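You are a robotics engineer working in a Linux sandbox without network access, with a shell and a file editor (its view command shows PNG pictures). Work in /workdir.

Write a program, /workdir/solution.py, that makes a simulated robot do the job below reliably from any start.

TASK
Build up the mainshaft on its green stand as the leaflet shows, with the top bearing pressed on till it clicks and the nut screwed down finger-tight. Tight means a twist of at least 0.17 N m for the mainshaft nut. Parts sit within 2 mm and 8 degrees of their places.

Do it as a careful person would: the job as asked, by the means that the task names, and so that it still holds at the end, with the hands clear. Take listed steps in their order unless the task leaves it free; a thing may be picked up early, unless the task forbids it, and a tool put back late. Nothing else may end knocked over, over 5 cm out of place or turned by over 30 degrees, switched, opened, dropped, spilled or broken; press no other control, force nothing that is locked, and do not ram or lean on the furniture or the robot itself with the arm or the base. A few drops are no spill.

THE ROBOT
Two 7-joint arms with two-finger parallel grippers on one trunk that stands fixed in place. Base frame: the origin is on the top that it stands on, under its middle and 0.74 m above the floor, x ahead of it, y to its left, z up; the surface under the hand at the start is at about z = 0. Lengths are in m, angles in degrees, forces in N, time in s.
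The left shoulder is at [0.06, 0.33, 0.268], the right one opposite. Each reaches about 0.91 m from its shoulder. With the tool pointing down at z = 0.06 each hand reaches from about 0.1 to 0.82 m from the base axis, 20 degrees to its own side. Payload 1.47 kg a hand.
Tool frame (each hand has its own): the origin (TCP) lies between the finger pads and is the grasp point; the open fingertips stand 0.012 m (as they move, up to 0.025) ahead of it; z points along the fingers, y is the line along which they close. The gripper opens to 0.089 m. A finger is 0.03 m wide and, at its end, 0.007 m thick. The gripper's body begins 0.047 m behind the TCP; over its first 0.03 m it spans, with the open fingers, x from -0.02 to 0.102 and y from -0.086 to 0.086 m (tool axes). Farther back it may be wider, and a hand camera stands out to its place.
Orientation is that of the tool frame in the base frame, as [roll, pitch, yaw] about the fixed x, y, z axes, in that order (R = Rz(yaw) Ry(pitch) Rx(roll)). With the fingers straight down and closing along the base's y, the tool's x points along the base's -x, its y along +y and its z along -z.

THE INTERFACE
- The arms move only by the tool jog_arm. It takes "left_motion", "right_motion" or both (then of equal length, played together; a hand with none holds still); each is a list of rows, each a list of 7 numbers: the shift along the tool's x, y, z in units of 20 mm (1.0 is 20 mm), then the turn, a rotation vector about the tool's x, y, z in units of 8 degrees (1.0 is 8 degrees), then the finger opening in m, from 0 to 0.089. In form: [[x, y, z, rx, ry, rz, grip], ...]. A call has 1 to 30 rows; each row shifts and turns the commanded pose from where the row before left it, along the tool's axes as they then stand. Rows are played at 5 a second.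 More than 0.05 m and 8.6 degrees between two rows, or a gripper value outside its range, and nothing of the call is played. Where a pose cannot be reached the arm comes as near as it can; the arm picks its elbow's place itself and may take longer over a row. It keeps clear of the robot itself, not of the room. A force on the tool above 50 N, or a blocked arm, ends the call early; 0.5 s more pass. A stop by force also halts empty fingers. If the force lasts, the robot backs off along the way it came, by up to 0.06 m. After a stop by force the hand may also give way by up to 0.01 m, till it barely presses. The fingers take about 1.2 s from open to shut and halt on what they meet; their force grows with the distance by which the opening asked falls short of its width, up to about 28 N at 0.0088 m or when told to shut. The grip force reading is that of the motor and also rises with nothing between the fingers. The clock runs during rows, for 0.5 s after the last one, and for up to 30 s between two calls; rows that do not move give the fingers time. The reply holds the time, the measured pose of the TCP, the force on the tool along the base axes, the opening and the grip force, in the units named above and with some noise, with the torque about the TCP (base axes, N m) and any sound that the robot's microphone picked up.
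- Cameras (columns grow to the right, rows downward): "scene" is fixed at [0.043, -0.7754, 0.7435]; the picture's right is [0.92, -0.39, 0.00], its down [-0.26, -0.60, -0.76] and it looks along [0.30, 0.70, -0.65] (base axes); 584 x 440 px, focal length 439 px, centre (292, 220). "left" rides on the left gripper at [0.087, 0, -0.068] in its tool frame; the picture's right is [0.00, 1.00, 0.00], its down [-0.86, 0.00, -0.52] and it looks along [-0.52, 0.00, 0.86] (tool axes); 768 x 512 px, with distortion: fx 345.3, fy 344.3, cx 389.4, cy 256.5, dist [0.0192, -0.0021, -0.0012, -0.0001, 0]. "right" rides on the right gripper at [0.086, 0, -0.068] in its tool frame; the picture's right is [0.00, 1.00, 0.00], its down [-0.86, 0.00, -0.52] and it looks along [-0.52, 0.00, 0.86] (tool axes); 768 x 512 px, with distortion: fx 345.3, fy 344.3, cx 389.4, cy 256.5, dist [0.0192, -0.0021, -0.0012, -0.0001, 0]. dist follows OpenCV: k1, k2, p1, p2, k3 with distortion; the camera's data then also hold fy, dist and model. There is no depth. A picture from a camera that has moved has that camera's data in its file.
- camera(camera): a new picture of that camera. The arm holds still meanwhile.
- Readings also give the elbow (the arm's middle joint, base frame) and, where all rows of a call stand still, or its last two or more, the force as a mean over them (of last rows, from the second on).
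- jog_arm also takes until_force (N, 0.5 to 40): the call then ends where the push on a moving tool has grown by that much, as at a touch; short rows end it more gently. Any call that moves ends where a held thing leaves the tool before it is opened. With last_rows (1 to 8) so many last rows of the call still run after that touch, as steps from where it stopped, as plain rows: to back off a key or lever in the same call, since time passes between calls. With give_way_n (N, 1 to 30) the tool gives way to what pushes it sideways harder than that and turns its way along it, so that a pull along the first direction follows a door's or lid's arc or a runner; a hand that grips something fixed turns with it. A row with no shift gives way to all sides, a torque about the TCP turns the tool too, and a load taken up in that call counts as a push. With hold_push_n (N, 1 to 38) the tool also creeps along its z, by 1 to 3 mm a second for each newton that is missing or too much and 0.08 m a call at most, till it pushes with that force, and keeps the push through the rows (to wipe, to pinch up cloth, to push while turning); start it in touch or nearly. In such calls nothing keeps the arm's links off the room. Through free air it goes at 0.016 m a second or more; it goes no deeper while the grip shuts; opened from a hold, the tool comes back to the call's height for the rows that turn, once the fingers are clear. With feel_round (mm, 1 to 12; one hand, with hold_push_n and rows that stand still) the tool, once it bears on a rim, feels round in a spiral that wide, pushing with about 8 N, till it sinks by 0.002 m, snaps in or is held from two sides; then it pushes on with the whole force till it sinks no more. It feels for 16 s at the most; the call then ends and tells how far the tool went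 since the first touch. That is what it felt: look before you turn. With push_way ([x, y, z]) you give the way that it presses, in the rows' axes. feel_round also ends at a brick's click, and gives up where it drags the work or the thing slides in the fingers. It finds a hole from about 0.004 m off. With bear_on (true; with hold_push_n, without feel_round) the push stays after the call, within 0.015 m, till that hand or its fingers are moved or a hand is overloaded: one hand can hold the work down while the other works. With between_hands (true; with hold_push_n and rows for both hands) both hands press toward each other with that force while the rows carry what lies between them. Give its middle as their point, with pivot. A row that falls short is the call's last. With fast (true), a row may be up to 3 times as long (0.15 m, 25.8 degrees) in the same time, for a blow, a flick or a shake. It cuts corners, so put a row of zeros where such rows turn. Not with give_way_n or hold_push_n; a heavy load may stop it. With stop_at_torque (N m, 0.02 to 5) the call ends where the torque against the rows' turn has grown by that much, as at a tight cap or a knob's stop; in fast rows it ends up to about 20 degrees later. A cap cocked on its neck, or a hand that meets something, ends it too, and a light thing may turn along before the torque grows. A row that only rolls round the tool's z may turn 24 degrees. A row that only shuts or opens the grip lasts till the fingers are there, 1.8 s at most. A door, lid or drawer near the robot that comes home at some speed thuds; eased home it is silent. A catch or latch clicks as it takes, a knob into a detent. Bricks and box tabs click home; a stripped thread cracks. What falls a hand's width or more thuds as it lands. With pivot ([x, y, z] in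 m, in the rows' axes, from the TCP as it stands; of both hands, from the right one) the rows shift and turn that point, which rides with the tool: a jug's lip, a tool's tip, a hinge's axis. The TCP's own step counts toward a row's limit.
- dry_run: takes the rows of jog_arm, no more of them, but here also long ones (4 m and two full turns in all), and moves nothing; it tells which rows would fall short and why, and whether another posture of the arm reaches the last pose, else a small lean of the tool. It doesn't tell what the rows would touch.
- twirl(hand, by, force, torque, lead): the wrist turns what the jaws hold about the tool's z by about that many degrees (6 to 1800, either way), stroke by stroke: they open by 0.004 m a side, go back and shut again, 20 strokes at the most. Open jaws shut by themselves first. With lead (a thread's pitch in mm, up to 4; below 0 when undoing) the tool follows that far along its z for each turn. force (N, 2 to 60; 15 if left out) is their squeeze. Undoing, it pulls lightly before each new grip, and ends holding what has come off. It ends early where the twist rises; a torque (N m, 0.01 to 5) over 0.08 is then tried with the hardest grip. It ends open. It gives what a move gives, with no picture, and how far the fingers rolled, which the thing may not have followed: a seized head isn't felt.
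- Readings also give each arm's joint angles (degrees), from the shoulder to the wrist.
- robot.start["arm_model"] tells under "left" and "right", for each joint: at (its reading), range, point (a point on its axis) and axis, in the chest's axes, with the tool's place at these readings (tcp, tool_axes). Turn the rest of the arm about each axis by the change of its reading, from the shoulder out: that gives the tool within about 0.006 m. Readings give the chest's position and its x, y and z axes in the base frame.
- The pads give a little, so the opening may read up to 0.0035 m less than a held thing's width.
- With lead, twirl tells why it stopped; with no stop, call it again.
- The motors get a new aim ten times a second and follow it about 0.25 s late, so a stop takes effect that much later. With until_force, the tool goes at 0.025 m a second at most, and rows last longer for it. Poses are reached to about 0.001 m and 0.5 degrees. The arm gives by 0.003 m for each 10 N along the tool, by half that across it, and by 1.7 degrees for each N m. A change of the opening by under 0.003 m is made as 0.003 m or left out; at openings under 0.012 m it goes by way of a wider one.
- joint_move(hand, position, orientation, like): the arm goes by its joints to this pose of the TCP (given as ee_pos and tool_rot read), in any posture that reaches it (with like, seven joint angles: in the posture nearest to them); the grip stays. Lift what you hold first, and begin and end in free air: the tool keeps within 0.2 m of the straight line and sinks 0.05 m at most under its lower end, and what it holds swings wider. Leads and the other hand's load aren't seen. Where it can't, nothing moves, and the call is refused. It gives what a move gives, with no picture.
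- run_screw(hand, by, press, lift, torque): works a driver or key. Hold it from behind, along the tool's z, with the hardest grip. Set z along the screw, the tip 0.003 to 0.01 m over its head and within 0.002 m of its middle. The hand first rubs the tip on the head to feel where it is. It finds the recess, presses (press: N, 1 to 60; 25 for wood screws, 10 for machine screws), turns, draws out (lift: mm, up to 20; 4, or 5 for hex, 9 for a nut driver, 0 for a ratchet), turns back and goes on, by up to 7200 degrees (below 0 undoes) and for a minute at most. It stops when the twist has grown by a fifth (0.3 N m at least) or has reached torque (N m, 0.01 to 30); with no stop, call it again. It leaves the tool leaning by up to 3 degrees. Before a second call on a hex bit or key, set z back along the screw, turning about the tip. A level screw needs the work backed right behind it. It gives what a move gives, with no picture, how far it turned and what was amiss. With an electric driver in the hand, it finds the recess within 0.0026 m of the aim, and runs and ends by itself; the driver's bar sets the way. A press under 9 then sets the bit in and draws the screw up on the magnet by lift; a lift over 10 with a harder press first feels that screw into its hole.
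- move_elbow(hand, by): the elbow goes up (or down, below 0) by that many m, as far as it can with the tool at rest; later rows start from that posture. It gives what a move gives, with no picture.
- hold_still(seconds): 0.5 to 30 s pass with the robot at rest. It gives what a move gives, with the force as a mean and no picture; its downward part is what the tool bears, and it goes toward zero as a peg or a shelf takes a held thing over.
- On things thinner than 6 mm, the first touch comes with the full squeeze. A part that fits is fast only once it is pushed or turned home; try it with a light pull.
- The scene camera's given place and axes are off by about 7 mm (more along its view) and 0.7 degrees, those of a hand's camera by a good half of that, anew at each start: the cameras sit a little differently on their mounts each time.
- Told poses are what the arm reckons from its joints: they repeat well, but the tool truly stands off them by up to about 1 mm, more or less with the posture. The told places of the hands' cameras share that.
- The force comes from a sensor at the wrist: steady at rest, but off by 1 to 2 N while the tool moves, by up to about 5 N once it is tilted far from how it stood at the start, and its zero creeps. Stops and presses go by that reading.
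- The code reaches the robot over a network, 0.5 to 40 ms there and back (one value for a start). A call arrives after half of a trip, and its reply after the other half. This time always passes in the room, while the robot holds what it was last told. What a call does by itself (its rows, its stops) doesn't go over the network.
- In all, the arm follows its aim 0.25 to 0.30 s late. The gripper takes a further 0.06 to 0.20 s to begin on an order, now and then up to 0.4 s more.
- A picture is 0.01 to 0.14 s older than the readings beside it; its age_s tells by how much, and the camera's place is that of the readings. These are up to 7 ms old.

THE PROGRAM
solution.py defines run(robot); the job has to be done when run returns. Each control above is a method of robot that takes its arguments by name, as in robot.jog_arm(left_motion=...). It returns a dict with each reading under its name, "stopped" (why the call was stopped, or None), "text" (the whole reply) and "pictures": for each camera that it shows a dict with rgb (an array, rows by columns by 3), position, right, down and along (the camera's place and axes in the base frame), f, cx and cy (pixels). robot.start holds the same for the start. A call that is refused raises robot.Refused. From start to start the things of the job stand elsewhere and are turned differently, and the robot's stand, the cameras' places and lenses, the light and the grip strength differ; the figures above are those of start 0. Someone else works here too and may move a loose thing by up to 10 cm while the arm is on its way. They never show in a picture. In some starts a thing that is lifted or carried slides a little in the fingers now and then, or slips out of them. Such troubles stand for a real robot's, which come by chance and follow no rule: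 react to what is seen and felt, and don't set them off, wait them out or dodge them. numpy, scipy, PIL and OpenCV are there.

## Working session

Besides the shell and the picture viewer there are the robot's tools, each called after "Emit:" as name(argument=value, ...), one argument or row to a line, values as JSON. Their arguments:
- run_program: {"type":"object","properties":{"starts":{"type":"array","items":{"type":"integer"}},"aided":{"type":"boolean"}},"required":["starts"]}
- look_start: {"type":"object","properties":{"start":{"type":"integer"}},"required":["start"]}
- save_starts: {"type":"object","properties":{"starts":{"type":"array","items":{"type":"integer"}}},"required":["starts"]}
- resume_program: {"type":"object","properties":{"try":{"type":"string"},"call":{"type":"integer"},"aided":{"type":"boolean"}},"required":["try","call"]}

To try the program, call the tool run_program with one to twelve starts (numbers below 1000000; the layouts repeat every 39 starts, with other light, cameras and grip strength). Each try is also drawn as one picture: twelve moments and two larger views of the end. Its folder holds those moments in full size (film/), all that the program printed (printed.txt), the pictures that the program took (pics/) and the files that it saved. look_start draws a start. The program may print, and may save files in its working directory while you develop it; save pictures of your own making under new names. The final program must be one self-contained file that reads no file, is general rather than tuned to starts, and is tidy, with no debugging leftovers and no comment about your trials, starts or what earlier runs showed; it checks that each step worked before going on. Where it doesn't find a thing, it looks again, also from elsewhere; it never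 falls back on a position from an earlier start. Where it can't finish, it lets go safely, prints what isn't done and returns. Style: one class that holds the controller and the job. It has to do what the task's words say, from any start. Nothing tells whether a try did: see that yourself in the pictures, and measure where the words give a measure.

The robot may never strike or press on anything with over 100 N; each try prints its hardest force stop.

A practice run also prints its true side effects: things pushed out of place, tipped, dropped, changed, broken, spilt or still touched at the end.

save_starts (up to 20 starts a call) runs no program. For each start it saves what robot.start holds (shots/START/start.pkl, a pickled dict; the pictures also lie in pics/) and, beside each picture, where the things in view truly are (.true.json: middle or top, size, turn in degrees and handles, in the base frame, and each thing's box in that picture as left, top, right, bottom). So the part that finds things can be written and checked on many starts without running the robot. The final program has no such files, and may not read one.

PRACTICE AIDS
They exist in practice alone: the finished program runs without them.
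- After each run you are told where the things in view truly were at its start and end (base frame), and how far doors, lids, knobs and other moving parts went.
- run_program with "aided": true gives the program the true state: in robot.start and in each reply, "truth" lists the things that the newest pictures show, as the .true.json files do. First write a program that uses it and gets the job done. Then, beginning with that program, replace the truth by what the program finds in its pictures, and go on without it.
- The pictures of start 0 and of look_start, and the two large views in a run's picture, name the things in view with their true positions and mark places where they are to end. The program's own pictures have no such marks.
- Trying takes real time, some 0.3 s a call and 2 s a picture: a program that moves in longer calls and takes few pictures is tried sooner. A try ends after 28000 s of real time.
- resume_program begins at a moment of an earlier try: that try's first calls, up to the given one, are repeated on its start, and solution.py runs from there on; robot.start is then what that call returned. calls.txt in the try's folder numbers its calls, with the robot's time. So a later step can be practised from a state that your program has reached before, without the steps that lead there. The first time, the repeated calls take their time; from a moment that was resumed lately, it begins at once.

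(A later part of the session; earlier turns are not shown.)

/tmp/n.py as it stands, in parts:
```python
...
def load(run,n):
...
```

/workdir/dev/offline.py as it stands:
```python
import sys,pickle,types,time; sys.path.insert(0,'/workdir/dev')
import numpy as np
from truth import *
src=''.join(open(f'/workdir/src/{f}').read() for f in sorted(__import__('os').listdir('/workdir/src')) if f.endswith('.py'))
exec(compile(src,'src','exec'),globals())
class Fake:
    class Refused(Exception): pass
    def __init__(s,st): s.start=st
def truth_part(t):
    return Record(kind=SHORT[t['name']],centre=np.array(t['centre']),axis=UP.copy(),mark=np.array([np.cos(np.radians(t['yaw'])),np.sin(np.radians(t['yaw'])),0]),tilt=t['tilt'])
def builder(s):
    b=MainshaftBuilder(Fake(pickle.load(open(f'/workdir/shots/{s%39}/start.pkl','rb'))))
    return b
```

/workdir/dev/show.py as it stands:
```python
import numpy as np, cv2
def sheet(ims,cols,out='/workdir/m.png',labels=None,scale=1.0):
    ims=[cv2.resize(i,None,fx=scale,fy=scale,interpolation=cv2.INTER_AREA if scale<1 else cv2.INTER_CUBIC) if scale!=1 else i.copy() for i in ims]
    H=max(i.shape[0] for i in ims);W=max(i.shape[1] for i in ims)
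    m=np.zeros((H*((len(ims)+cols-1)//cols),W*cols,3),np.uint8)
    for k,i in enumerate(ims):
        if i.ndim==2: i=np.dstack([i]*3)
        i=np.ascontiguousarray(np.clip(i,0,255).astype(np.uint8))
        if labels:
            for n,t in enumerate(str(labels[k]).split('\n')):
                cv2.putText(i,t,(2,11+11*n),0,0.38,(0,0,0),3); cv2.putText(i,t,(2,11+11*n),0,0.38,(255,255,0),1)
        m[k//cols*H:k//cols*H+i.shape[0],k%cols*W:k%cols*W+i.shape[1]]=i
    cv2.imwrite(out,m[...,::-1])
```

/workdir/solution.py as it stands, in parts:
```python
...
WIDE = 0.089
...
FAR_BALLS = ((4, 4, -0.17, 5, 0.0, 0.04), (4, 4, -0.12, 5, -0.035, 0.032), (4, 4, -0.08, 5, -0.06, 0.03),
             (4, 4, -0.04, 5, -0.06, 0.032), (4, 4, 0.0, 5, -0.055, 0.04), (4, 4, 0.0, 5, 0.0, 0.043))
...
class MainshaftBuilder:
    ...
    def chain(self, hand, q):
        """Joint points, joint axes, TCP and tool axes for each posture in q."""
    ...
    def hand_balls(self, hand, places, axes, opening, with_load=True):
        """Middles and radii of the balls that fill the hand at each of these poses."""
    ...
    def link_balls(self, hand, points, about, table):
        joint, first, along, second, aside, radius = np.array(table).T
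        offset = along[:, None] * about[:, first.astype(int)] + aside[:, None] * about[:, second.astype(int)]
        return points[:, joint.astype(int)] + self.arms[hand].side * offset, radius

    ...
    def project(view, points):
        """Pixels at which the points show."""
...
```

```bash
cd /workdir; cp dev/final_v1.py solution.py; cat > /tmp/t.py <<'EOF'
import sys; sys.path.insert(0,'/workdir/dev')
from ck import *
from show import sheet
b=builder(0); ims=[]
for v,q,(p,R) in pickle.load(open('/workdir/runs/054_start1131/hand.pkl','rb')):
    v=Record(**v); B,r=b.hand_balls('right',p[None],R[None],WIDE); k=2
    P,A,_,_=b.chain('right',q); F,fr=b.link_balls('right',P,A,FAR_BALLS)
    im=cv2.resize(v.rgb,None,fx=k,fy=k,interpolation=cv2.INTER_CUBIC)
    for c,rr in zip(np.r_[B[0],F[0]],np.r_[r,fr]):
        px=b.project(v,c)*k; cv2.circle(im,tuple(px.astype(int).tolist()),int(k*rr*345/((c-v.eye)@v.axes[2])),(255,0,255),1)
    c=(b.project(v,p+R@(0,0,-0.14))*k).astype(int); ims.append(np.ascontiguousarray(np.pad(im,((400,400),(400,400),(0,0)))[c[1]-40:c[1]+820,c[0]+170:c[0]+630]))
sheet(ims,4)
EOF
python /tmp/t.py; ls runs/054_start1131/pics
```

```text
000_left.json
000_left.png
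000_right.json
000_right.png
000_scene.json
000_scene.png
015_left.json
015_left.png
018_left.json
018_left.png
020_left.json
020_left.png
023_left.json
023_left.png
031_scene.json
031_scene.png
```

View /workdir/m.png

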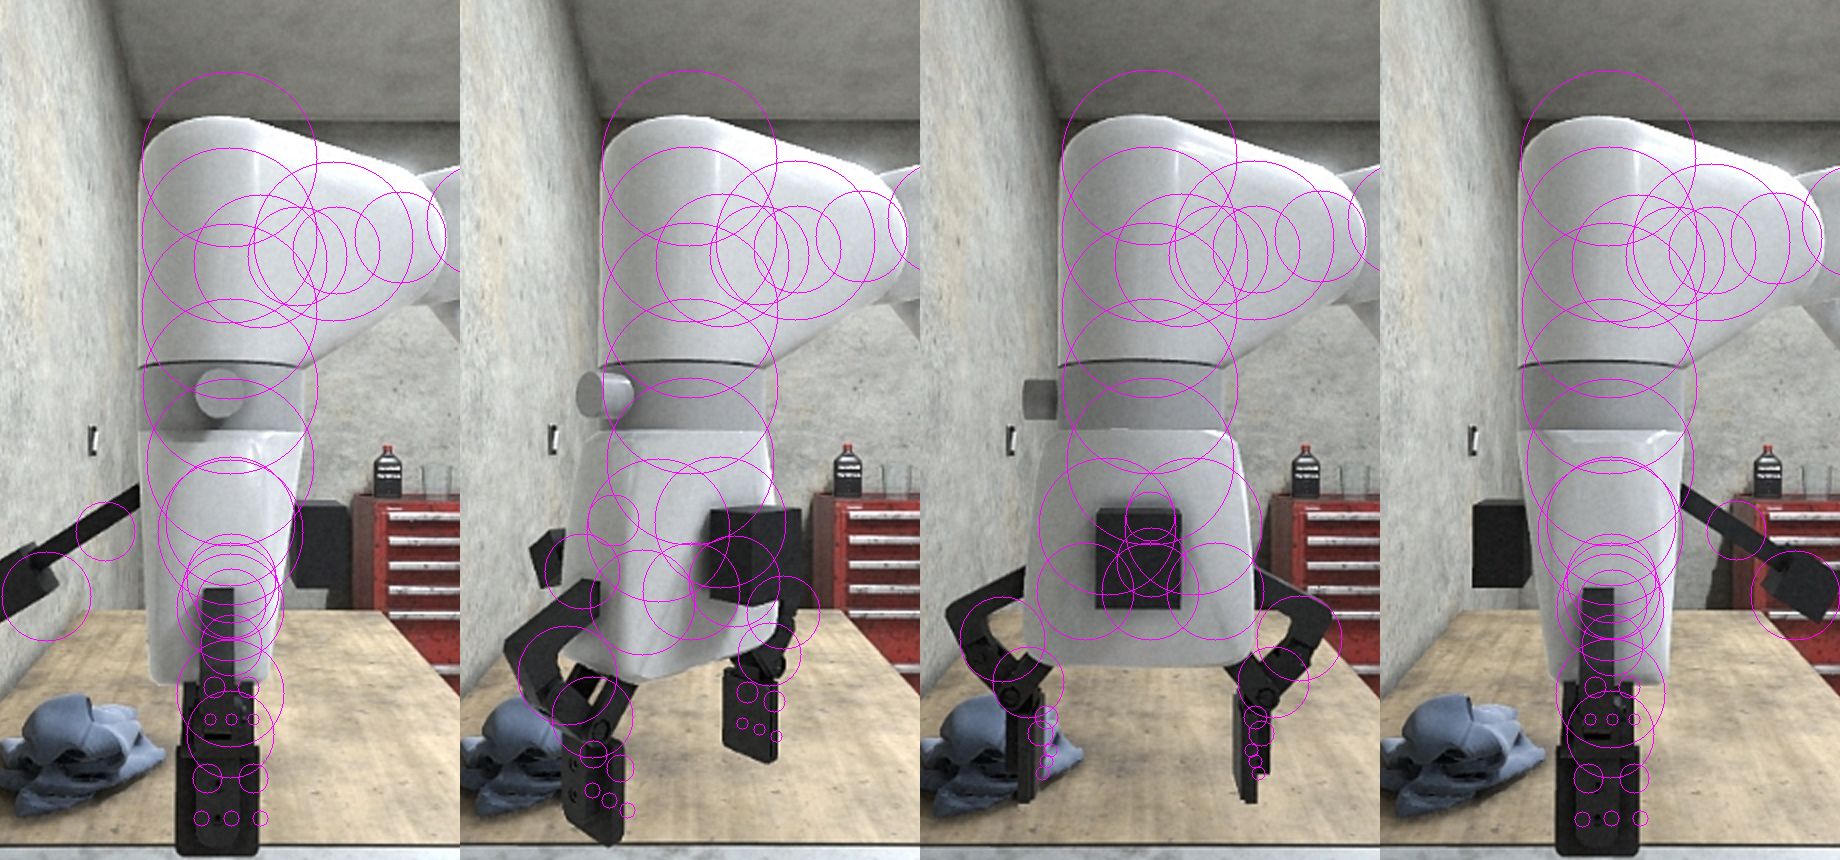

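```bash
cd /workdir; md5sum solution.py dev/final_v1.py; wc -l src/*; cat /tmp/t.py; grep -n "BODY_BALLS" src/*
```

```text
f18b322c01c30c83d6b650b5b223b875  solution.py
f18b322c01c30c83d6b650b5b223b875  dev/final_v1.py
   143 src/a_head.py
   346 src/b_motion.py
   174 src/c1_views.py
    78 src/c2_calib.py
   113 src/c3_fit.py
   390 src/c4_find.py
   125 src/d_grasp.py
   508 src/e_job.py
  1877 total
import sys; sys.path.insert(0,'/workdir/dev')
from ck import *
from show import sheet
b=builder(0); ims=[]
for v,q,(p,R) in pickle.load(open('/workdir/runs/054_start1131/hand.pkl','rb')):
    v=Record(**v); B,r=b.hand_balls('right',p[None],R[None],WIDE); k=2
    P,A,_,_=b.chain('right',q); F,fr=b.link_balls('right',P,A,FAR_BALLS)
    im=cv2.resize(v.rgb,None,fx=k,fy=k,interpolation=cv2.INTER_CUBIC)
    for c,rr in zip(np.r_[B[0],F[0]],np.r_[r,fr]):
        px=b.project(v,c)*k; cv2.circle(im,tuple(px.astype(int).tolist()),int(k*rr*345/((c-v.eye)@v.axes[2])),(255,0,255),1)
    c=(b.project(v,p+R@(0,0,-0.14))*k).astype(int); ims.append(np.ascontiguousarray(np.pad(im,((400,400),(400,400),(0,0)))[c[1]-40:c[1]+820,c[0]+170:c[0]+630]))
sheet(ims,4)
src/a_head.py:107:BODY_BALLS = ((0, 0, -0.27, 0.041), (0, 0, -0.235, 0.041), (0, 0, -0.2, 0.041), (0, 0, -0.165, 0.041),
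src/b_motion.py:101:        balls = list(BODY_BALLS) + [(x, side * (y + opening / 2), z + reach, radius)
src/d_grasp.py:55:                gaps[:, len(BODY_BALLS):] = 1
```

```bash
cd /workdir; cat src/a_head* src/b_motion*
```

```text
"""Builds up the gearbox mainshaft on its stand with a two-armed robot."""
import heapq
from contextlib import suppress
from types import SimpleNamespace as Record

import cv2
import numpy as np
from scipy import ndimage
from scipy.linalg import block_diag
from scipy.optimize import least_squares
from scipy.spatial.transform import Rotation

HANDS = ("left", "right")
AHEAD, LEFT, UP = np.eye(3)
WIDE = 0.089

# The leaflet's steps, each with the height at which the part's underside comes to rest.
STEPS = (("copper", 0.054), ("needle", 0.058), ("red", 0.058), ("brass", 0.078), ("hub", 0.084),
         ("shift", 0.081), ("brass", 0.102), ("needle", 0.102), ("blue", 0.102), ("yellow", 0.128),
         ("spacer", 0.145), ("green", 0.157), ("bearing", 0.173), ("washer", 0.187), ("nut", 0.190))

# Width, height, and how far above its underside the fingertips take hold of a part.
KINDS = {
    "copper": Record(name="copper thrust ring", width=0.042, height=0.004, hold=-0.001),
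    "needle": Record(name="needle bearing", width=0.031, height=0.026, hold=0.013),
    "red": Record(name="red-ringed gear", width=0.057, height=0.026, hold=0.008),
    "brass": Record(name="brass synchro ring", width=0.050, height=0.006, hold=-0.001),
    "hub": Record(name="synchro hub", width=0.045, height=0.018, hold=0.007),
    "shift": Record(name="shift sleeve", width=0.060, height=0.024, hold=0.013),
    "blue": Record(name="blue-ringed gear", width=0.052, height=0.025, hold=0.014),
    "yellow": Record(name="yellow-ringed gear", width=0.047, height=0.017, hold=0.006),
    "spacer": Record(name="distance sleeve", width=0.034, height=0.012, hold=0.003),
    "green": Record(name="green-ringed gear", width=0.040, height=0.015, hold=0.004),
    "bearing": Record(name="mainshaft bearing", width=0.047, height=0.014, hold=0.003),
    "washer": Record(name="lock washer", width=0.031, height=0.003, hold=-0.001),
    "nut": Record(name="mainshaft nut", width=0.024, height=0.013, hold=0.003),
    "red upturned": Record(name="upturned red-ringed gear", width=0.057, height=0.026, hold=0.014),
    "blue upturned": Record(name="upturned blue-ringed gear", width=0.052, height=0.025, hold=0.007),
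}
# Each kind's shape in mm: the rings that make it up (bore radius, outer radius, bottom, top), and the
# circles that show as edges (radius, height, weight).
SHAPES = {
    "copper": (((13, 21, 0, 4),), ((20.4, 4, 1), (13.1, 4, 1), (20.6, 0.2, 0.8), (13.1, 0.2, 0.8))),
    "needle": (((13.2, 15.5, 0, 26),), ((15.3, 26, 1), (13.2, 26, 0.7), (15.3, 0, 1))),
    "red": (((15.9, 28.5, 0, 18), (15.9, 20, 18, 26)), ((15.9, 26, 1), (20, 26, 0.8), (23.4, 20, 0.8), (28.5, 0, 0.2))),
    "brass": (((20.3, 24.7, 0, 6),), ((20.3, 6, 1), (20.3, 0, 1), (24.7, 6, 0.5), (24.7, 0, 0.4))),
    "hub": (((13, 22.5, 0, 18),), ((22.5, 18, 1), (13.2, 18, 0.8), (22.5, 0, 0.8))),
    "shift": (((26.2, 29.9, 0, 24), (23, 27, 3, 21)),
              ((26.2, 24, 1), (23, 21, 1), (23, 3, 1), (29.7, 23, 0.7), (29.9, 16, 0.8), (29.9, 8, 0.8),
               (29.9, 0.5, 0.8))),
    "blue": (((15.8, 26, 6, 25),), ((22.6, 25, 1), (17.8, 25, 1), (15.8, 25, 0.7), (26, 6, 0.2))),
    "yellow": (((12.9, 23.3, 0, 17),), ((20.5, 17, 1), (15.4, 17, 1), (12.9, 17, 0.5), (23.3, 0, 0.2))),
    "spacer": (((13.2, 16.9, 0, 12),), ((13.4, 12, 1), (16.4, 12, 1), (16.8, 0.2, 0.6), (13.3, 0.2, 0.6))),
    "green": (((13, 20, 0, 15),), ((17.5, 15, 1), (13.9, 15, 1), (20, 0, 0.2))),
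    "bearing": (((10.2, 23.4, 0, 14),),
                ((20, 14, 1), (13.6, 14, 1), (10.4, 14, 0.8), (22.8, 14, 0.7), (23.3, 0.3, 0.4))),
    "washer": (((8.7, 15.4, 0, 3),), ((15.3, 2.5, 1), (8.8, 2.5, 1), (15.3, 0.5, 1), (8.8, 0.5, 1))),
    "nut": (((7.4, 11.9, 0, 13),), ((7.4, 13, 1), (11.9, 13, 1.5), (11.9, 0, 0.6))),
    "red upturned": (((15.9, 28.5, 8, 26),), ((15.8, 26, 1.5), (16.2, 0, 0.8), (26.5, 26, 0.3))),
    "blue upturned": (((15.8, 26, 0, 17), (15.8, 19.5, 17, 25)),
                      ((16, 25, 1), (19.4, 25, 1), (20.2, 19, 0.6), (25.1, 19, 0.4))),
    "tip": (((0, 8, 0, 20),), ((7.7, 20, 3),)),
}
# A circle on each kind's top (radius and height in mm), and its colour there beside the grey bench's:
# the logarithms of red and of blue over green, and the least and the most of the brightness.
FACES = {
    "copper": (17, 4, 0.48, -0.48, -1.3, 1), "needle": (14.2, 26, -0.02, 0.05, -3, -0.5),
    "red": (22, 20, 0.73, -0.05, -1.3, 1), "brass": (22, 6, 0.23, -0.73, -1.3, 1),
    "hub": (17.5, 18, -0.04, 0.08, -3, -0.3), "shift": (27.3, 24, 0, 0, -0.8, 1),
    "blue": (20.2, 25, -0.44, 0.52, -1.3, 1), "yellow": (17.5, 17, 0.16, -1.1, -1.3, 1),
    "spacer": (14.7, 12, 0, 0, -0.7, 1), "green": (15.5, 15, -0.7, -0.5, -1.3, 1),
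    "bearing": (16.5, 14, 0, 0.02, -3, -0.3), "washer": (12, 3, -0.03, 0.07, -3, -0.5),
    "nut": (10, 13, 0, 0, -0.7, 1),
    "red upturned": (22, 26, -0.02, 0.03, -1, 1), "blue upturned": (19, 25, 0, 0, -1, 1),
}
# The gears whose two sides differ, as they look upside down.
UPTURNED = {"red": "red upturned", "blue": "blue upturned"}
BLACK = ("needle", "hub", "washer")
SPLINED = ("hub", "yellow", "green")
# The rings that are too thin to stay on their edge.
TOPPLING = ("copper", "washer")
# Where a part's underside stops until it is pressed or screwed home.
CATCHES = {"bearing": 0.175, "nut": 0.1997}
NUT_PITCH = 1.5
NUT_TORQUE = 0.25
SHAFT_TOP = 0.208
SPLINE_TOP = 0.173
BOARD = 0.009
PEDESTAL = 0.008
WOOD = (0.13, -0.2)
NOTHING = (np.zeros((0, 3)), np.zeros(0))
EMPTY = Record(centre=np.array([0.0, 0.0, 0.02]), axis=-UP)
PALM = 0.047
LENS = np.array([0.087, 0.0, -0.068])
GAZE = np.array([[0.0, 1.0, 0.0], [-0.857, 0.0, -0.515], [-0.515, 0.0, 0.857]])
MOUNT_DOUBT = (0.004, 0.004, 0.008, 0.007, 0.007, 0.007)

# Balls that fill an arm: joint, axis and distance along it, axis and distance aside, radius.
NEAR_BALLS = ((1, 2, 0.0, 1, 0.0, 0.05), (1, 2, 0.0, 1, 0.045, 0.05), (1, 2, 0.0, 1, 0.085, 0.05),
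              (1, 2, 0.07, 1, 0.08, 0.048), (1, 2, 0.115, 1, 0.04, 0.048), (1, 2, 0.15, 1, 0.0, 0.047),
              (1, 2, 0.2, 1, 0.0, 0.046), (1, 2, 0.25, 1, 0.0, 0.046))
ELBOW_BALLS = ((3, 4, 0.0, 3, 0.0, 0.048), (3, 4, 0.0, 3, -0.045, 0.046), (3, 4, 0.0, 3, -0.085, 0.046),
               (4, 4, -0.3, 3, -0.07, 0.044), (4, 4, -0.26, 3, -0.03, 0.043), (4, 4, -0.22, 3, 0.0, 0.042))
FAR_BALLS = ((4, 4, -0.17, 5, 0.0, 0.04), (4, 4, -0.12, 5, -0.035, 0.032), (4, 4, -0.08, 5, -0.06, 0.03),
             (4, 4, -0.04, 5, -0.06, 0.032), (4, 4, 0.0, 5, -0.055, 0.04), (4, 4, 0.0, 5, 0.0, 0.043))
# Balls that fill the wrist, the gripper's body and its camera: place in the tool frame, radius.
BODY_BALLS = ((0, 0, -0.27, 0.041), (0, 0, -0.235, 0.041), (0, 0, -0.2, 0.041), (0, 0, -0.165, 0.041),
              (0, 0, -0.13, 0.039), (0, 0.02, -0.1, 0.032), (0, -0.02, -0.1, 0.032),
              (0, 0, -0.07, 0.023), (0, 0.03, -0.07, 0.023), (0, -0.03, -0.07, 0.023),
              (0.085, 0, -0.068, 0.021), (0.058, 0, -0.098, 0.014))
# Balls that fill a finger: x, y from its pad outward, z from its tip, radius.
FINGER_BALLS = ((0, 0.024, -0.06, 0.02), (0, 0.012, -0.04, 0.017),
                (-0.009, 0.005, -0.02, 0.006), (0.009, 0.005, -0.02, 0.006),
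                (-0.0115, 0.0035, -0.0035, 0.0035), (0, 0.0035, -0.0035, 0.0035),
                (0.0115, 0.0035, -0.0035, 0.0035))


class MainshaftBuilder:
    """The controller of both arms and the job that it does."""

    def __init__(self, robot):
        self.robot = robot
        self.state = robot.start
        self.arms = {hand: self.read_arm(hand) for hand in HANDS}
        self.failures = (RuntimeError, ValueError, IndexError, robot.Refused)
        self.random = np.random.default_rng(0)
        self.sounds = ""
        self.stand = None
        self.stack_top = 0.0
        self.free_ahead = 0.0
        self.views = []
        self.parts = []
        self.refuted = []
        self.first_look = None
        self.last_look = []
        self.boards = []
        self.clutter = np.zeros((0, 4))
        self.bare = np.zeros((0, 3))
        self.needed = [name for name, _ in STEPS]
        self.mishaps = 0
        self.surveyed = False
        self.on_the_shaft = False

    # ------------------------------------------------------------------ geometry

    @staticmethod
    def unit(vector):
        return vector / np.maximum(np.linalg.norm(vector, axis=-1, keepdims=True), 1e-12)

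    @staticmethod
    def turn(axis, degrees):
        return Rotation.from_rotvec(np.radians(degrees) * np.asarray(axis, float)).as_matrix()

    @staticmethod
    def angle(a, b):
        """Degrees between two unit vectors."""
        return float(np.degrees(np.arccos(np.clip(a @ b, -1, 1))))

    @classmethod
    def swing(cls, a, b):
        """The smallest rotation that takes the unit vector a to b."""
        about = np.cross(a, b)
        if np.linalg.norm(about) < 1e-9:
            about = np.cross(a, (0.8, 0.6, 0.0))
        return cls.turn(cls.unit(about), cls.angle(a, b))

    @classmethod
    def down(cls, yaw, pitch=0.0):
        """Tool axes with the fingers down; the camera looks toward yaw, and pitch lowers it."""
        return cls.turn(UP, yaw) @ cls.turn((0, 1, 0), -pitch) @ np.diag([-1.0, 1.0, -1.0])

    @staticmethod
    def tip_reach(opening):
        """How far the fingertips stand ahead of the TCP at this opening."""
        return float(np.sqrt(0.055 ** 2 - (opening / 2 - 0.009) ** 2)) - 0.030

    # ---------------------------------------------------------------- kinematics

    def read_arm(self, hand):
        model = self.state["arm_model"][hand]
        chest = np.array(self.state["chest position"])
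        return Record(at=np.array(model["at"]), range=np.array(model["range"]),
                      point=np.array(model["point"]) + chest, axis=self.unit(np.array(model["axis"])),
                      tcp=np.array(model["tcp"]) + chest,
                      axes=Rotation.from_matrix(np.array(model["tool_axes"]).T).as_matrix(),
                      side=1 if hand == "right" else -1, aim=self.pose(hand), opening=WIDE,
                      held=None, way_out=None, mount=np.zeros(6), grey=None,
                      over_shaft=False, watch=None, tip=None, shaft=None)

    def pose(self, hand):
        return (np.array(self.state[hand + "_ee_pos"]),
                Rotation.from_euler("xyz", self.state[hand + "_tool_rot"], degrees=True).as_matrix())

    def joints(self, hand):
        return np.array(self.state[hand + "_joint angles"])

    def chain(self, hand, q):
        """Joint points, joint axes, TCP and tool axes for each posture in q."""
        arm, q = self.arms[hand], np.atleast_2d(q)
        rot, shift = np.broadcast_to(np.eye(3), (len(q), 3, 3)), np.zeros((len(q), 3))
        points, axes = np.empty((2, len(q), 7, 3))
        for i in range(7):
            points[:, i], axes[:, i] = rot @ arm.point[i] + shift, rot @ arm.axis[i]
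            rot = rot @ Rotation.from_rotvec(np.outer(np.radians(q[:, i] - arm.at[i]), arm.axis[i])).as_matrix()
            shift = points[:, i] - rot @ arm.point[i]
        return points, axes, rot @ arm.tcp + shift, rot @ arm.axes

    def solve(self, hand, place, axes, seeds, keep_elbow=False, rounds=30):
        """Postures near the seeds that reach the poses, and which of them are valid."""
        q = np.array(np.atleast_2d(seeds), float)
        for _ in range(rounds):
            points, about, tcp, rot = self.chain(hand, q)
            twist = Rotation.from_matrix(axes @ rot.transpose(0, 2, 1)).as_rotvec()
            error = np.hstack([place - tcp, 0.3 * twist])
            jac = np.concatenate([np.cross(about, tcp[:, None] - points), 0.3 * about], axis=2)
            if keep_elbow:
                jac[:, 2] = 0
            gram = jac.transpose(0, 2, 1) @ jac + 1e-4 * np.eye(6)
            step = np.degrees(jac @ np.linalg.solve(gram, error[..., None]))[..., 0]
            q += step / np.maximum(1, np.abs(step).max(axis=1, keepdims=True) / 30)
        if keep_elbow:
            q[:, ::2] = (q[:, ::2] + 180) % 360 - 180
        limits = self.arms[hand].range
        inside = ((q > limits[:, 0] + 3) & (q < limits[:, 1] - 3)).all(axis=1)
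        return q, inside & (np.linalg.norm(error, axis=1) < 3e-4)

    def postures(self, hand, places, axes, swivels=(0,), wrists=(0,)):
        """Postures that reach the given poses, with the index of the pose that each reaches."""
        arm = self.arms[hand]
        places, axes = np.atleast_2d(places), np.reshape(axes, (-1, 3, 3))
        way = places - 0.2 * axes[:, :, 2] - arm.point[0]
        bearing = arm.side * np.degrees(np.arctan2(way[:, 1], way[:, 0]))
        seeds = np.array([[b - swivel, -10, swivel, 130, wrist, 50 if abs(wrist) < 120 else -30, 0]
                          for b in bearing for swivel in swivels for wrist in wrists])
        index = np.repeat(np.arange(len(places)), len(swivels) * len(wrists))
        q, valid = self.solve(hand, places[index], axes[index], seeds, keep_elbow=True)
        return q[valid], index[valid]

    # ----------------------------------------------------------------- clearance

    def hand_balls(self, hand, places, axes, opening, with_load=True):
        """Middles and radii of the balls that fill the hand at each of these poses."""
        reach = self.tip_reach(opening)
        balls = list(BODY_BALLS) + [(x, side * (y + opening / 2), z + reach, radius)
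                                    for x, y, z, radius in FINGER_BALLS for side in (-1, 1)]
        load = self.arms[hand].held
        if load is not None and with_load:
            kind = KINDS[load.kind]
            balls.append((*load.centre, np.hypot(kind.width, kind.height) / 2))
        balls = np.array(balls)
        return places[:, None] + balls[:, :3] @ axes.transpose(0, 2, 1), balls[:, 3]

    def link_balls(self, hand, points, about, table):
        joint, first, along, second, aside, radius = np.array(table).T
        offset = along[:, None] * about[:, first.astype(int)] + aside[:, None] * about[:, second.astype(int)]
        return points[:, joint.astype(int)] + self.arms[hand].side * offset, radius

    @staticmethod
    def post_distance(points, posts):
        """Distance of points from the nearest upright cylinder (x, y, radius, top)."""
        if not len(posts):
            return np.full(points.shape[:-1], 1.0)
        aside = np.hypot(points[..., :1] - posts[:, 0], points[..., 1:2] - posts[:, 1]) - posts[:, 2]
        above = points[..., 2:] - posts[:, 3]
        outside = np.hypot(np.maximum(aside, 0), np.maximum(above, 0))
        return (outside + np.minimum(np.maximum(aside, above), 0)).min(axis=-1)

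    def body_posts(self):
        """The robot's own columns as upright cylinders."""
        posts = [(0, 0, 0.05, 0.06), (0.03, 0, 0.038, 0.105), (-0.025, 0, 0.038, 0.105), (-0.08, 0, 0.038, 0.105)]
        for arm in self.arms.values():
            x, y = arm.point[0, :2]
            posts += [(x, y, 0.047, 0.27), (x, y, 0.063, 0.011), (x - 0.065, y, 0.028, 0.05)]
        return np.array(posts)

    def stand_posts(self):
        """The stand with all that is on it as upright cylinders; till it is found, all places where it may be."""
        if self.stand is None:
            return np.array([(0.3, -0.1, 0.5, SHAFT_TOP)])
        x, y = self.stand
        bolts = [(x + a, y + b, 0.008, 0.017) for a in (-0.037, 0.037) for b in (-0.037, 0.037)]
        return np.array([(x, y, 0.0125, SHAFT_TOP), (x, y, 0.027, 0.032), (x, y, 0.022, 0.054),
                         (x, y, 0.03, min(self.stack_top, 0.127)), (x, y, 0.024, self.stack_top),
                         (x - 0.03, y, 0.007, 0.027), *bolts])

    def part_posts(self, without=None):
        posts = []
        for part in self.parts:
            if part is not without:
                kind, lean = KINDS[part.kind], np.hypot(*part.axis[:2])
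                top = part.centre[2] + (kind.height * abs(part.axis[2]) + kind.width * lean) / 2
                posts.append((*part.centre[:2], (kind.width + kind.height * lean * 0.6) / 2, top))
        return np.array(posts).reshape(-1, 4)

    def side_wall(self):
        """How far to the left the bench is free of the wall at its end."""
        return 0.65 if self.stand is None else max(0.65, self.stand[1] + 1.03)

    def body_distance(self, points):
        """Distance of points from the robot's columns and its mast."""
        offset, mast = points - (-0.005, 0, 0.1), self.unit(np.array([-0.2, 0, 0.9]))
        from_mast = np.linalg.norm(offset - np.maximum(offset @ mast, 0)[..., None] * mast, axis=-1) - 0.025
        return np.minimum(self.post_distance(points, self.body_posts()), from_mast)

    def room_distance(self, points):
        """Distance of points from the fixed things: the robot's body, the stand, the leaflets and the walls."""
        nearest = 0.19 + (self.stand[0] if self.stand is not None else 0.23)
        front = np.clip(self.free_ahead, nearest, nearest + np.where(points[..., 2] < 0.05, 0.2, 0.07))
        from_leaflet = np.maximum(0.8 * (front - points[..., 0]) + 0.6 * points[..., 2], points[..., 2] - 0.275)
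        from_wall = np.minimum(0.7 - points[..., 0], self.side_wall() - points[..., 1])
        from_stand = self.post_distance(points, self.stand_posts())
        return np.min([self.body_distance(points), from_stand, from_leaflet, from_wall], axis=0)

    def clearance(self, hand, q, opening=None, floor=None):
        """The least gap between the arm in each posture and the robot and the room.

        Without a floor, the other arm is taken as parked and the hand is only held against the robot.
        """
        points, about, tcp, axes = self.chain(hand, q)
        opening = self.arms[hand].opening if opening is None else opening
        near, near_r = self.link_balls(hand, points, about, NEAR_BALLS)
        elbow, elbow_r = self.link_balls(hand, points, about, ELBOW_BALLS)
        far, far_r = self.link_balls(hand, points, about, FAR_BALLS)
        grip, grip_r = self.hand_balls(hand, tcp, axes, opening, with_load=floor is not None)
        outer, outer_r = np.concatenate([far, grip], axis=1), np.r_[far_r, grip_r]
        moving, moving_r = np.concatenate([near[:, 5:], elbow, outer], axis=1), np.r_[near_r[5:], elbow_r, outer_r]
        other = HANDS[hand == "left"]
        points, about, tcp, axes = self.chain(other, self.rest(other) if floor is None else self.joints(other))
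        links, links_r = self.link_balls(other, points, about, NEAR_BALLS + ELBOW_BALLS + FAR_BALLS)
        fist, fist_r = self.hand_balls(other, tcp, axes, WIDE)

        def gap(a, a_radius, b, b_radius):
            square = (a * a).sum(-1)[:, :, None] + (b * b).sum(-1)[:, None] - 2 * a @ b.transpose(0, 2, 1)
            return (np.sqrt(np.maximum(square, 0)) - a_radius[:, None] - b_radius).min(axis=(1, 2))

        gaps = [gap(outer, outer_r, near, near_r),
                gap(grip[:, 5:], grip_r[5:], far[:, :3], far_r[:3]),
                gap(moving, moving_r, np.concatenate([links, fist], axis=1), np.r_[links_r, fist_r]) - 0.025,
                (self.room_distance(moving) - moving_r)[:, :-len(grip_r) + 5 if floor is None else None].min(axis=1),
                (elbow[..., 2] - elbow_r).min(axis=1) - 0.25, (far[..., 2] - far_r).min(axis=1) - 0.08]
        if floor is not None:
            gaps.append((grip[..., 2] - grip_r).min(axis=1) - floor)
            gaps.append((self.post_distance(grip, self.clutter) - grip_r).min(axis=1))
        return np.min(gaps, axis=0)

    # -------------------------------------------------------------------- motion

    def note(self, reply):
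        self.state = reply
        self.sounds += "".join(line for line in reply["text"].splitlines() if line.startswith("heard"))
        return reply

    def rows(self, hand, place, axes, opening, stride):
        """Rows that lead straight from the commanded pose to this one."""
        start, rot = self.arms[hand].aim
        twist = Rotation.from_matrix(rot.T @ axes).as_rotvec()
        count = max(1, int(np.ceil(max(np.linalg.norm(place - start) / stride,
                                       np.degrees(np.linalg.norm(twist)) / 8))))
        rows = []
        for _ in range(count):
            rows.append([*map(float, rot.T @ (place - start) / count / 0.02),
                         *map(float, np.degrees(twist) / count / 8), float(opening)])
            rot = rot @ Rotation.from_rotvec(twist / count).as_matrix()
        return rows

    def can_follow(self, hand, rows):
        return not self.robot.dry_run(**{hand + "_motion": rows[:30]}).get(hand + " hand would fall short")

    def move(self, hand, place=None, axes=None, opening=None, stride=0.04, **options):
        """Moves the tool along a straight line; tells whether it got there without a stop."""
        arm = self.arms[hand]
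        place = arm.aim[0] if place is None else np.asarray(place, float)
        axes = arm.aim[1] if axes is None else axes
        arm.opening = arm.opening if opening is None else float(np.clip(opening, 0, WIDE))
        rows = self.rows(hand, place, axes, arm.opening, stride)
        for first in range(0, len(rows), 30):
            if self.note(self.robot.jog_arm(**{hand + "_motion": rows[first:first + 30]}, **options))["stopped"]:
                arm.aim = self.pose(hand)
                return False
        arm.aim = (place, axes)
        return np.linalg.norm(self.pose(hand)[0] - place) < 0.004

    def move_exactly(self, hand, place, axes=None):
        """Moves there, then works off the sideways error that the joints' play leaves."""
        arm = self.arms[hand]
        if not self.move(hand, place, axes, stride=0.02):
            return False
        for _ in range(5):
            error = (place - self.pose(hand)[0]) * (1, 1, 0)
            if np.linalg.norm(error) < 0.00035:
                break
            arm.aim = (place - 0.7 * error, arm.aim[1])
            self.move(hand, place)
        return True

    def push(self, hand, force, rows, **options):
        """Pushes with this force for so many rows, and takes the place that the tool gets to as its aim."""
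        arm = self.arms[hand]
        motion = {hand + "_motion": [[0, 0, 0, 0, 0, 0, arm.opening]] * rows}
        self.note(self.robot.jog_arm(**motion, hold_push_n=force, **options))
        arm.aim = (self.pose(hand)[0], arm.aim[1])

    def free_way(self, hand, a, b, margin):
        """Whether the joints can go straight from a to b, with the tool near its straight line."""
        share = np.linspace(0, 1, int(np.abs(b - a).max() / 3) + 3)[:, None]
        q = a + share * (b - a)
        tcp = self.chain(hand, q)[2]
        if (np.linalg.norm(tcp - tcp[0] - share * (tcp[-1] - tcp[0]), axis=1).max() > 0.15
                or tcp[:, 2].min() < min(tcp[0, 2], tcp[-1, 2]) - 0.025):
            return False
        gap = self.clearance(hand, q, floor=0.03)
        from_ends = 0.1 * np.minimum(np.linalg.norm(tcp - tcp[0], axis=1), np.linalg.norm(tcp - tcp[-1], axis=1))
        return bool((gap >= np.minimum(margin, min(gap[0], gap[-1]) - 0.002 + from_ends)).all())

    def route(self, hand, goal, margin=0.03):
        """Postures that lead from the present one to the goal through free air, or None."""
        start, limits = self.joints(hand), self.arms[hand].range
        if self.free_way(hand, start, goal, margin):
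            return [goal]
        for count, spread in ((200, (10, 15, 0, 15, 0, 0, 0)), (400, (25, 25, 0, 25, 0, 8, 30)), (500, (25,) * 7)):
            aside = self.random.normal(0, spread, (count, 7))
            aside[:, 5] -= aside[:, 1] + aside[:, 3]
            vias = start + self.random.choice(np.linspace(0, 1, 5), (count, 1)) * (goal - start) + aside
            vias = np.clip(vias, limits[:, 0] + 5, limits[:, 1] - 5)
            vias = vias[self.clearance(hand, vias, floor=0.1) > margin + 0.01][:count // 4]
            nodes = np.vstack([start, goal, vias])
            cost = np.linalg.norm((nodes[:, None] - nodes) * (1, 1, 1, 1, 0.7, 0.7, 0.4), axis=2) + 15
            queue, reached = [(0.0, 0.0, (0,))], set()
            for _ in range(4 * count):
                if not queue:
                    break
                _, spent, path = heapq.heappop(queue)
                last = path[-1]
                if last in reached or (last and not self.free_way(hand, nodes[path[-2]], nodes[last], margin)):
                    continue
                if last == 1:
                    return list(nodes[list(path[1:])])
                reached.add(last)
                for i in set(range(len(nodes))) - reached:
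                    heapq.heappush(queue, (spent + cost[last, i] + (i != 1) * cost[i, 1],
                                           spent + cost[last, i], path + (i,)))
        return None

    def swing_to(self, hand, q):
        """Moves by the joints to a posture, or else by jogs along the same way; tells whether it got there."""
        _, _, places, axes = self.chain(hand, np.linspace(self.joints(hand), q, 7)[1:])
        try:
            self.note(self.robot.joint_move(
                hand=hand, position=places[-1].tolist(), like=q.tolist(),
                orientation=Rotation.from_matrix(axes[-1]).as_euler("xyz", degrees=True).tolist()))
            self.arms[hand].aim = self.pose(hand) if self.state["stopped"] else (places[-1], axes[-1])
        except self.robot.Refused:
            print("refused", hand, self.joints(hand), q.round())  # DEBUG
            for pose in zip(places, axes):
                if not self.move(hand, *pose):
                    break
            print("jogged", self.joints(hand), self.state["stopped"])  # DEBUG
        return not self.state["stopped"] and np.abs(self.joints(hand) - q).max() < 20

    def stands_like(self, hand, q):
        """Whether the arm's joints and its tool are where this posture has them, whatever their angles."""
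        points, _, tcp, axes = self.chain(hand, [self.joints(hand), q])
        return all(np.ptp(pair, axis=0).max() < most for pair, most in ((points, 0.05), (tcp, 0.004), (axes, 0.03)))

    def travel(self, hand, goal):
        """Takes the arm to a posture through free air; tells whether it got there."""
        for _ in range(4):
            way = self.route(hand, goal)
            if way is None:
                return False
            if all(self.swing_to(hand, q) for q in way) or self.stands_like(hand, goal):
                return True
            print("off posture", hand, self.joints(hand), goal.round())  # DEBUG
            if self.state["stopped"]:
                break
        return False

    def rest(self, hand):
        """The posture in which an arm is folded away on its own side, short of the wall."""
        room = (self.side_wall() - 0.15 - self.arms[hand].point[0, 1]) / 0.35
        first = -np.degrees(np.arcsin(room)) if hand == "left" and room < 1 else -100
        return np.array([first, -25, 0, 135, 0, 70, np.clip(self.joints(hand)[6], -90, 90)])

    def parked(self, hand):
        return np.abs(self.joints(hand) - self.rest(hand))[:6].max() < 12

    def park(self, hand):
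        return self.parked(hand) or self.travel(hand, self.rest(hand))
```

```bash
cd /workdir; cat src/d_grasp*
```

```text
    # ------------------------------------------------------------ choosing grasps

    def ground_height(self, points, margin=0.004):
        """Height of the bench, of a board or of the stand's plate under these points or just beside them."""
        slabs = self.boards + ([Record(centre=self.stand, yaw=0.0, half=0.05)] if self.stand is not None else [])
        height = np.zeros(points.shape[:-1])
        for slab in slabs:
            local = (points[..., :2] - slab.centre) @ self.turn(UP, slab.yaw)[:2, :2]
            height[(np.abs(local) < slab.half + margin).all(axis=-1)] = BOARD + 0.001 * (slab.centre is self.stand)
        return height

    def grasp_pose(self, part, yaw, pitch, spare):
        """The tool pose whose fingers close across the part, or None where the ground is in their way.

        Where a board's edge leaves too little room, they take it nearer to their lower corners.
        """
        kind = KINDS[part.kind]
        if self.lies(part):
            bearing = np.degrees(np.arctan2(part.axis[1], part.axis[0]))
            upright, period, point, most = np.eye(3), 180, part.centre - 0.008 * UP, 0.012
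            cost = 0.8 if pitch < -30 else 2.5 - pitch / 50
        else:
            axis = part.axis * np.sign(part.axis[2])
            upright, point = self.swing(UP, axis), part.centre + (kind.hold - kind.height / 2) * axis
            flat = upright.T @ part.mark
            bearing, period = (np.degrees(np.arctan2(flat[1], flat[0])) + 90, 60) if part.kind == "nut" else (yaw, 1)
            most, cost = 0.6 * (kind.height - kind.hold) + 0.0003, abs(pitch) / 60
        yaw = bearing + period * round((yaw - bearing) / period)
        axes, reach, poses = upright @ self.down(yaw, pitch), self.tip_reach(kind.width), []
        tips = np.array([(x, side * (kind.width / 2 + y), reach) for x in np.linspace(-0.015, 0.015, 7)
                         for y in (0.002, 0.005 + spare / 2) for side in (-1, 1)]) @ axes.T
        for shift, margin, gap, extra in ((np.clip(pitch * 0.0004, -0.007, 0.007), 0.004, 0.001, 0),
                                          (0.012 * np.sign(pitch), 0.001, 0.0003, 1.2 if self.thin(part) else 2)):
            place = point - axes @ (shift, 0, reach)
            lift = max(0.0, (self.ground_height(place + tips, margin) + gap - (place + tips)[:, 2]).max())
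            if lift < most:
                poses.append(Record(place=place + lift * UP, axes=axes, yaw=yaw, pitch=pitch, spare=spare,
                                    cost=cost + extra + 250 * lift))
        return min(poses, key=lambda pose: pose.cost, default=None)

    def reach_plans(self, hand, poses, opening, part=None, swivels=(0,), wrists=(0,), back=0.08, ahead=0.003,
                    way=None):
        """Ways for this hand to come straight in to one of these poses, the best first."""
        if not poses:
            return []
        places, axes = np.array([p.place for p in poses]), np.array([p.axes for p in poses])
        ways = self.unit(UP - axes[:, :, 2]) if way is None else np.tile(way, (len(poses), 1))
        near, soft, own = np.full((3, len(poses)), 1.0)
        for distance in (0, 0.015, 0.04, back / 2, back) + (-ahead / 2, -ahead) * bool(ahead > 0.09):
            balls, radii = self.hand_balls(hand, places + distance * ways, axes, opening, with_load=False)
            gaps = np.minimum(self.room_distance(balls), self.post_distance(balls, self.part_posts(part))) - radii
            bulk = radii > 0.01
            gaps[:, bulk] = np.minimum(gaps[:, bulk], balls[:, bulk, 2] - radii[bulk] - BOARD)
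            if distance < 0 or (way is not None and part is not None):
                gaps[:, len(BODY_BALLS):] = 1
            near = np.minimum(near, gaps.min(axis=1))
            soft = np.minimum(soft, (self.post_distance(balls, self.clutter) - radii).min(axis=1))
            own = np.minimum(own, (self.body_distance(balls) - radii).min(axis=1))
        kept = np.flatnonzero(near > 0.002)
        if not len(kept):
            return []
        q, index = self.postures(hand, places[kept], axes[kept], swivels, wrists)
        index = kept[index]
        hover, gap = q, np.full(len(q), 1.0)
        for distance in np.linspace(-ahead, back, 4):
            if not len(q):
                return []
            hover, valid = self.solve(hand, places[index] + distance * ways[index], axes[index], hover, rounds=6)
            gap = np.minimum(gap, self.clearance(hand, hover, opening))
            valid &= gap > 0.003
            q, hover, gap, index = q[valid], hover[valid], gap[valid], index[valid]
        plans = []
        for posture, above, room, i in zip(q, hover, gap, index):
            cost = (poses[i].cost + 2 * np.exp(-near[i] / 0.004) + 3 * np.exp(-room / 0.012)
                    + 60 * np.clip(0.01 - soft[i], 0, 0.03) + 150 * max(0.022 - own[i], 0) + max(posture[1], 0) / 100
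                    + abs(posture[2]) / 80 + abs(posture[4]) / 200 + abs(posture[6]) / 1000
                    + np.maximum(np.abs(posture[[3, 4, 6]]) - (168, 100, 140), 0).sum() / 30)
            plans.append(Record(**{**vars(poses[i]), "cost": cost}, hand=hand, hover=above, way=ways[i], back=back,
                                opening=opening))
        return sorted(plans, key=lambda plan: plan.cost)

    def grasp_plans(self, part):
        """Ways to take a part, the best first; awkward ones are only sought where plain ones fail."""
        width = KINDS[part.kind].width
        pitches = (-50, -42, -58) if self.lies(part) else (0, 8, 15, -15, -28, -40, -55)
        awkward = (0, 15, -15) if self.lies(part) else (-48, -62, -70, 25, 35)
        self.free_ahead = part.centre[0] + width / 2 + 0.018
        plans = []
        for some, swivels, wrists, spare, good in (
                (pitches[:1], (0,), (0,), 0.018, 0.6), (pitches[1:], (0,), (0, -70, 70), 0.018, 1.8),
                (pitches + awkward, (-30, 30, -60, 60), (0, -90, 90), 0.018, 2.8),
                (pitches + awkward, (0, -45, 45), (0,), 0.007, 0)):
            poses = [self.grasp_pose(part, yaw, pitch, spare) for yaw in range(0, 360, 15) for pitch in some]
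            poses = list({(round(pose.yaw) % 360, pose.pitch): pose for pose in poses if pose}.values())
            for hand, arm in self.arms.items():
                if arm.grey is not None and np.linalg.norm((part.centre - arm.point[0])[:2]) < 0.8:
                    for plan in self.reach_plans(hand, poses, width + spare, part, swivels, wrists):
                        plan.cost += (0.3 * (plan.pitch != 0) + 0.5 * (not arm.over_shaft) + 1.0 * (spare < 0.01)
                                      + self.random.uniform(0, self.mishaps))
                        plans.append(plan)
            plans.sort(key=lambda plan: plan.cost)
            if plans and plans[0].cost < good:
                break
        return plans

    def level_poses(self, held, middle, yaws):
        """Tool poses that hold the part level with its middle at this point."""
        poses = []
        for yaw in yaws:
            axes = self.swing(self.down(yaw) @ held.axis, UP) @ self.down(yaw)
            poses.append(Record(place=middle - axes @ held.centre, axes=axes, cost=0.0))
        return poses

    def shaft_plans(self, hand, held, low):
        """Ways to lower a held part onto the shaft, down to this height of its middle."""
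        arm = self.arms[hand]
        poses = self.level_poses(held, np.r_[arm.shaft, SHAFT_TOP + 0.004], range(0, 360, 20))
        for swivels in ((0,), (-30, 30, -60, 60)):
            plans = self.reach_plans(hand, poses, 0.05, swivels=swivels, back=0.05, ahead=SHAFT_TOP - low, way=UP)
            if plans:
                break
        for plan in plans:
            plan.cost += max(abs(plan.hover[6]) - 60, 0) / 50 + np.abs(plan.hover - self.joints(hand)).max() / 300
        return sorted(plans, key=lambda plan: plan.cost)
```

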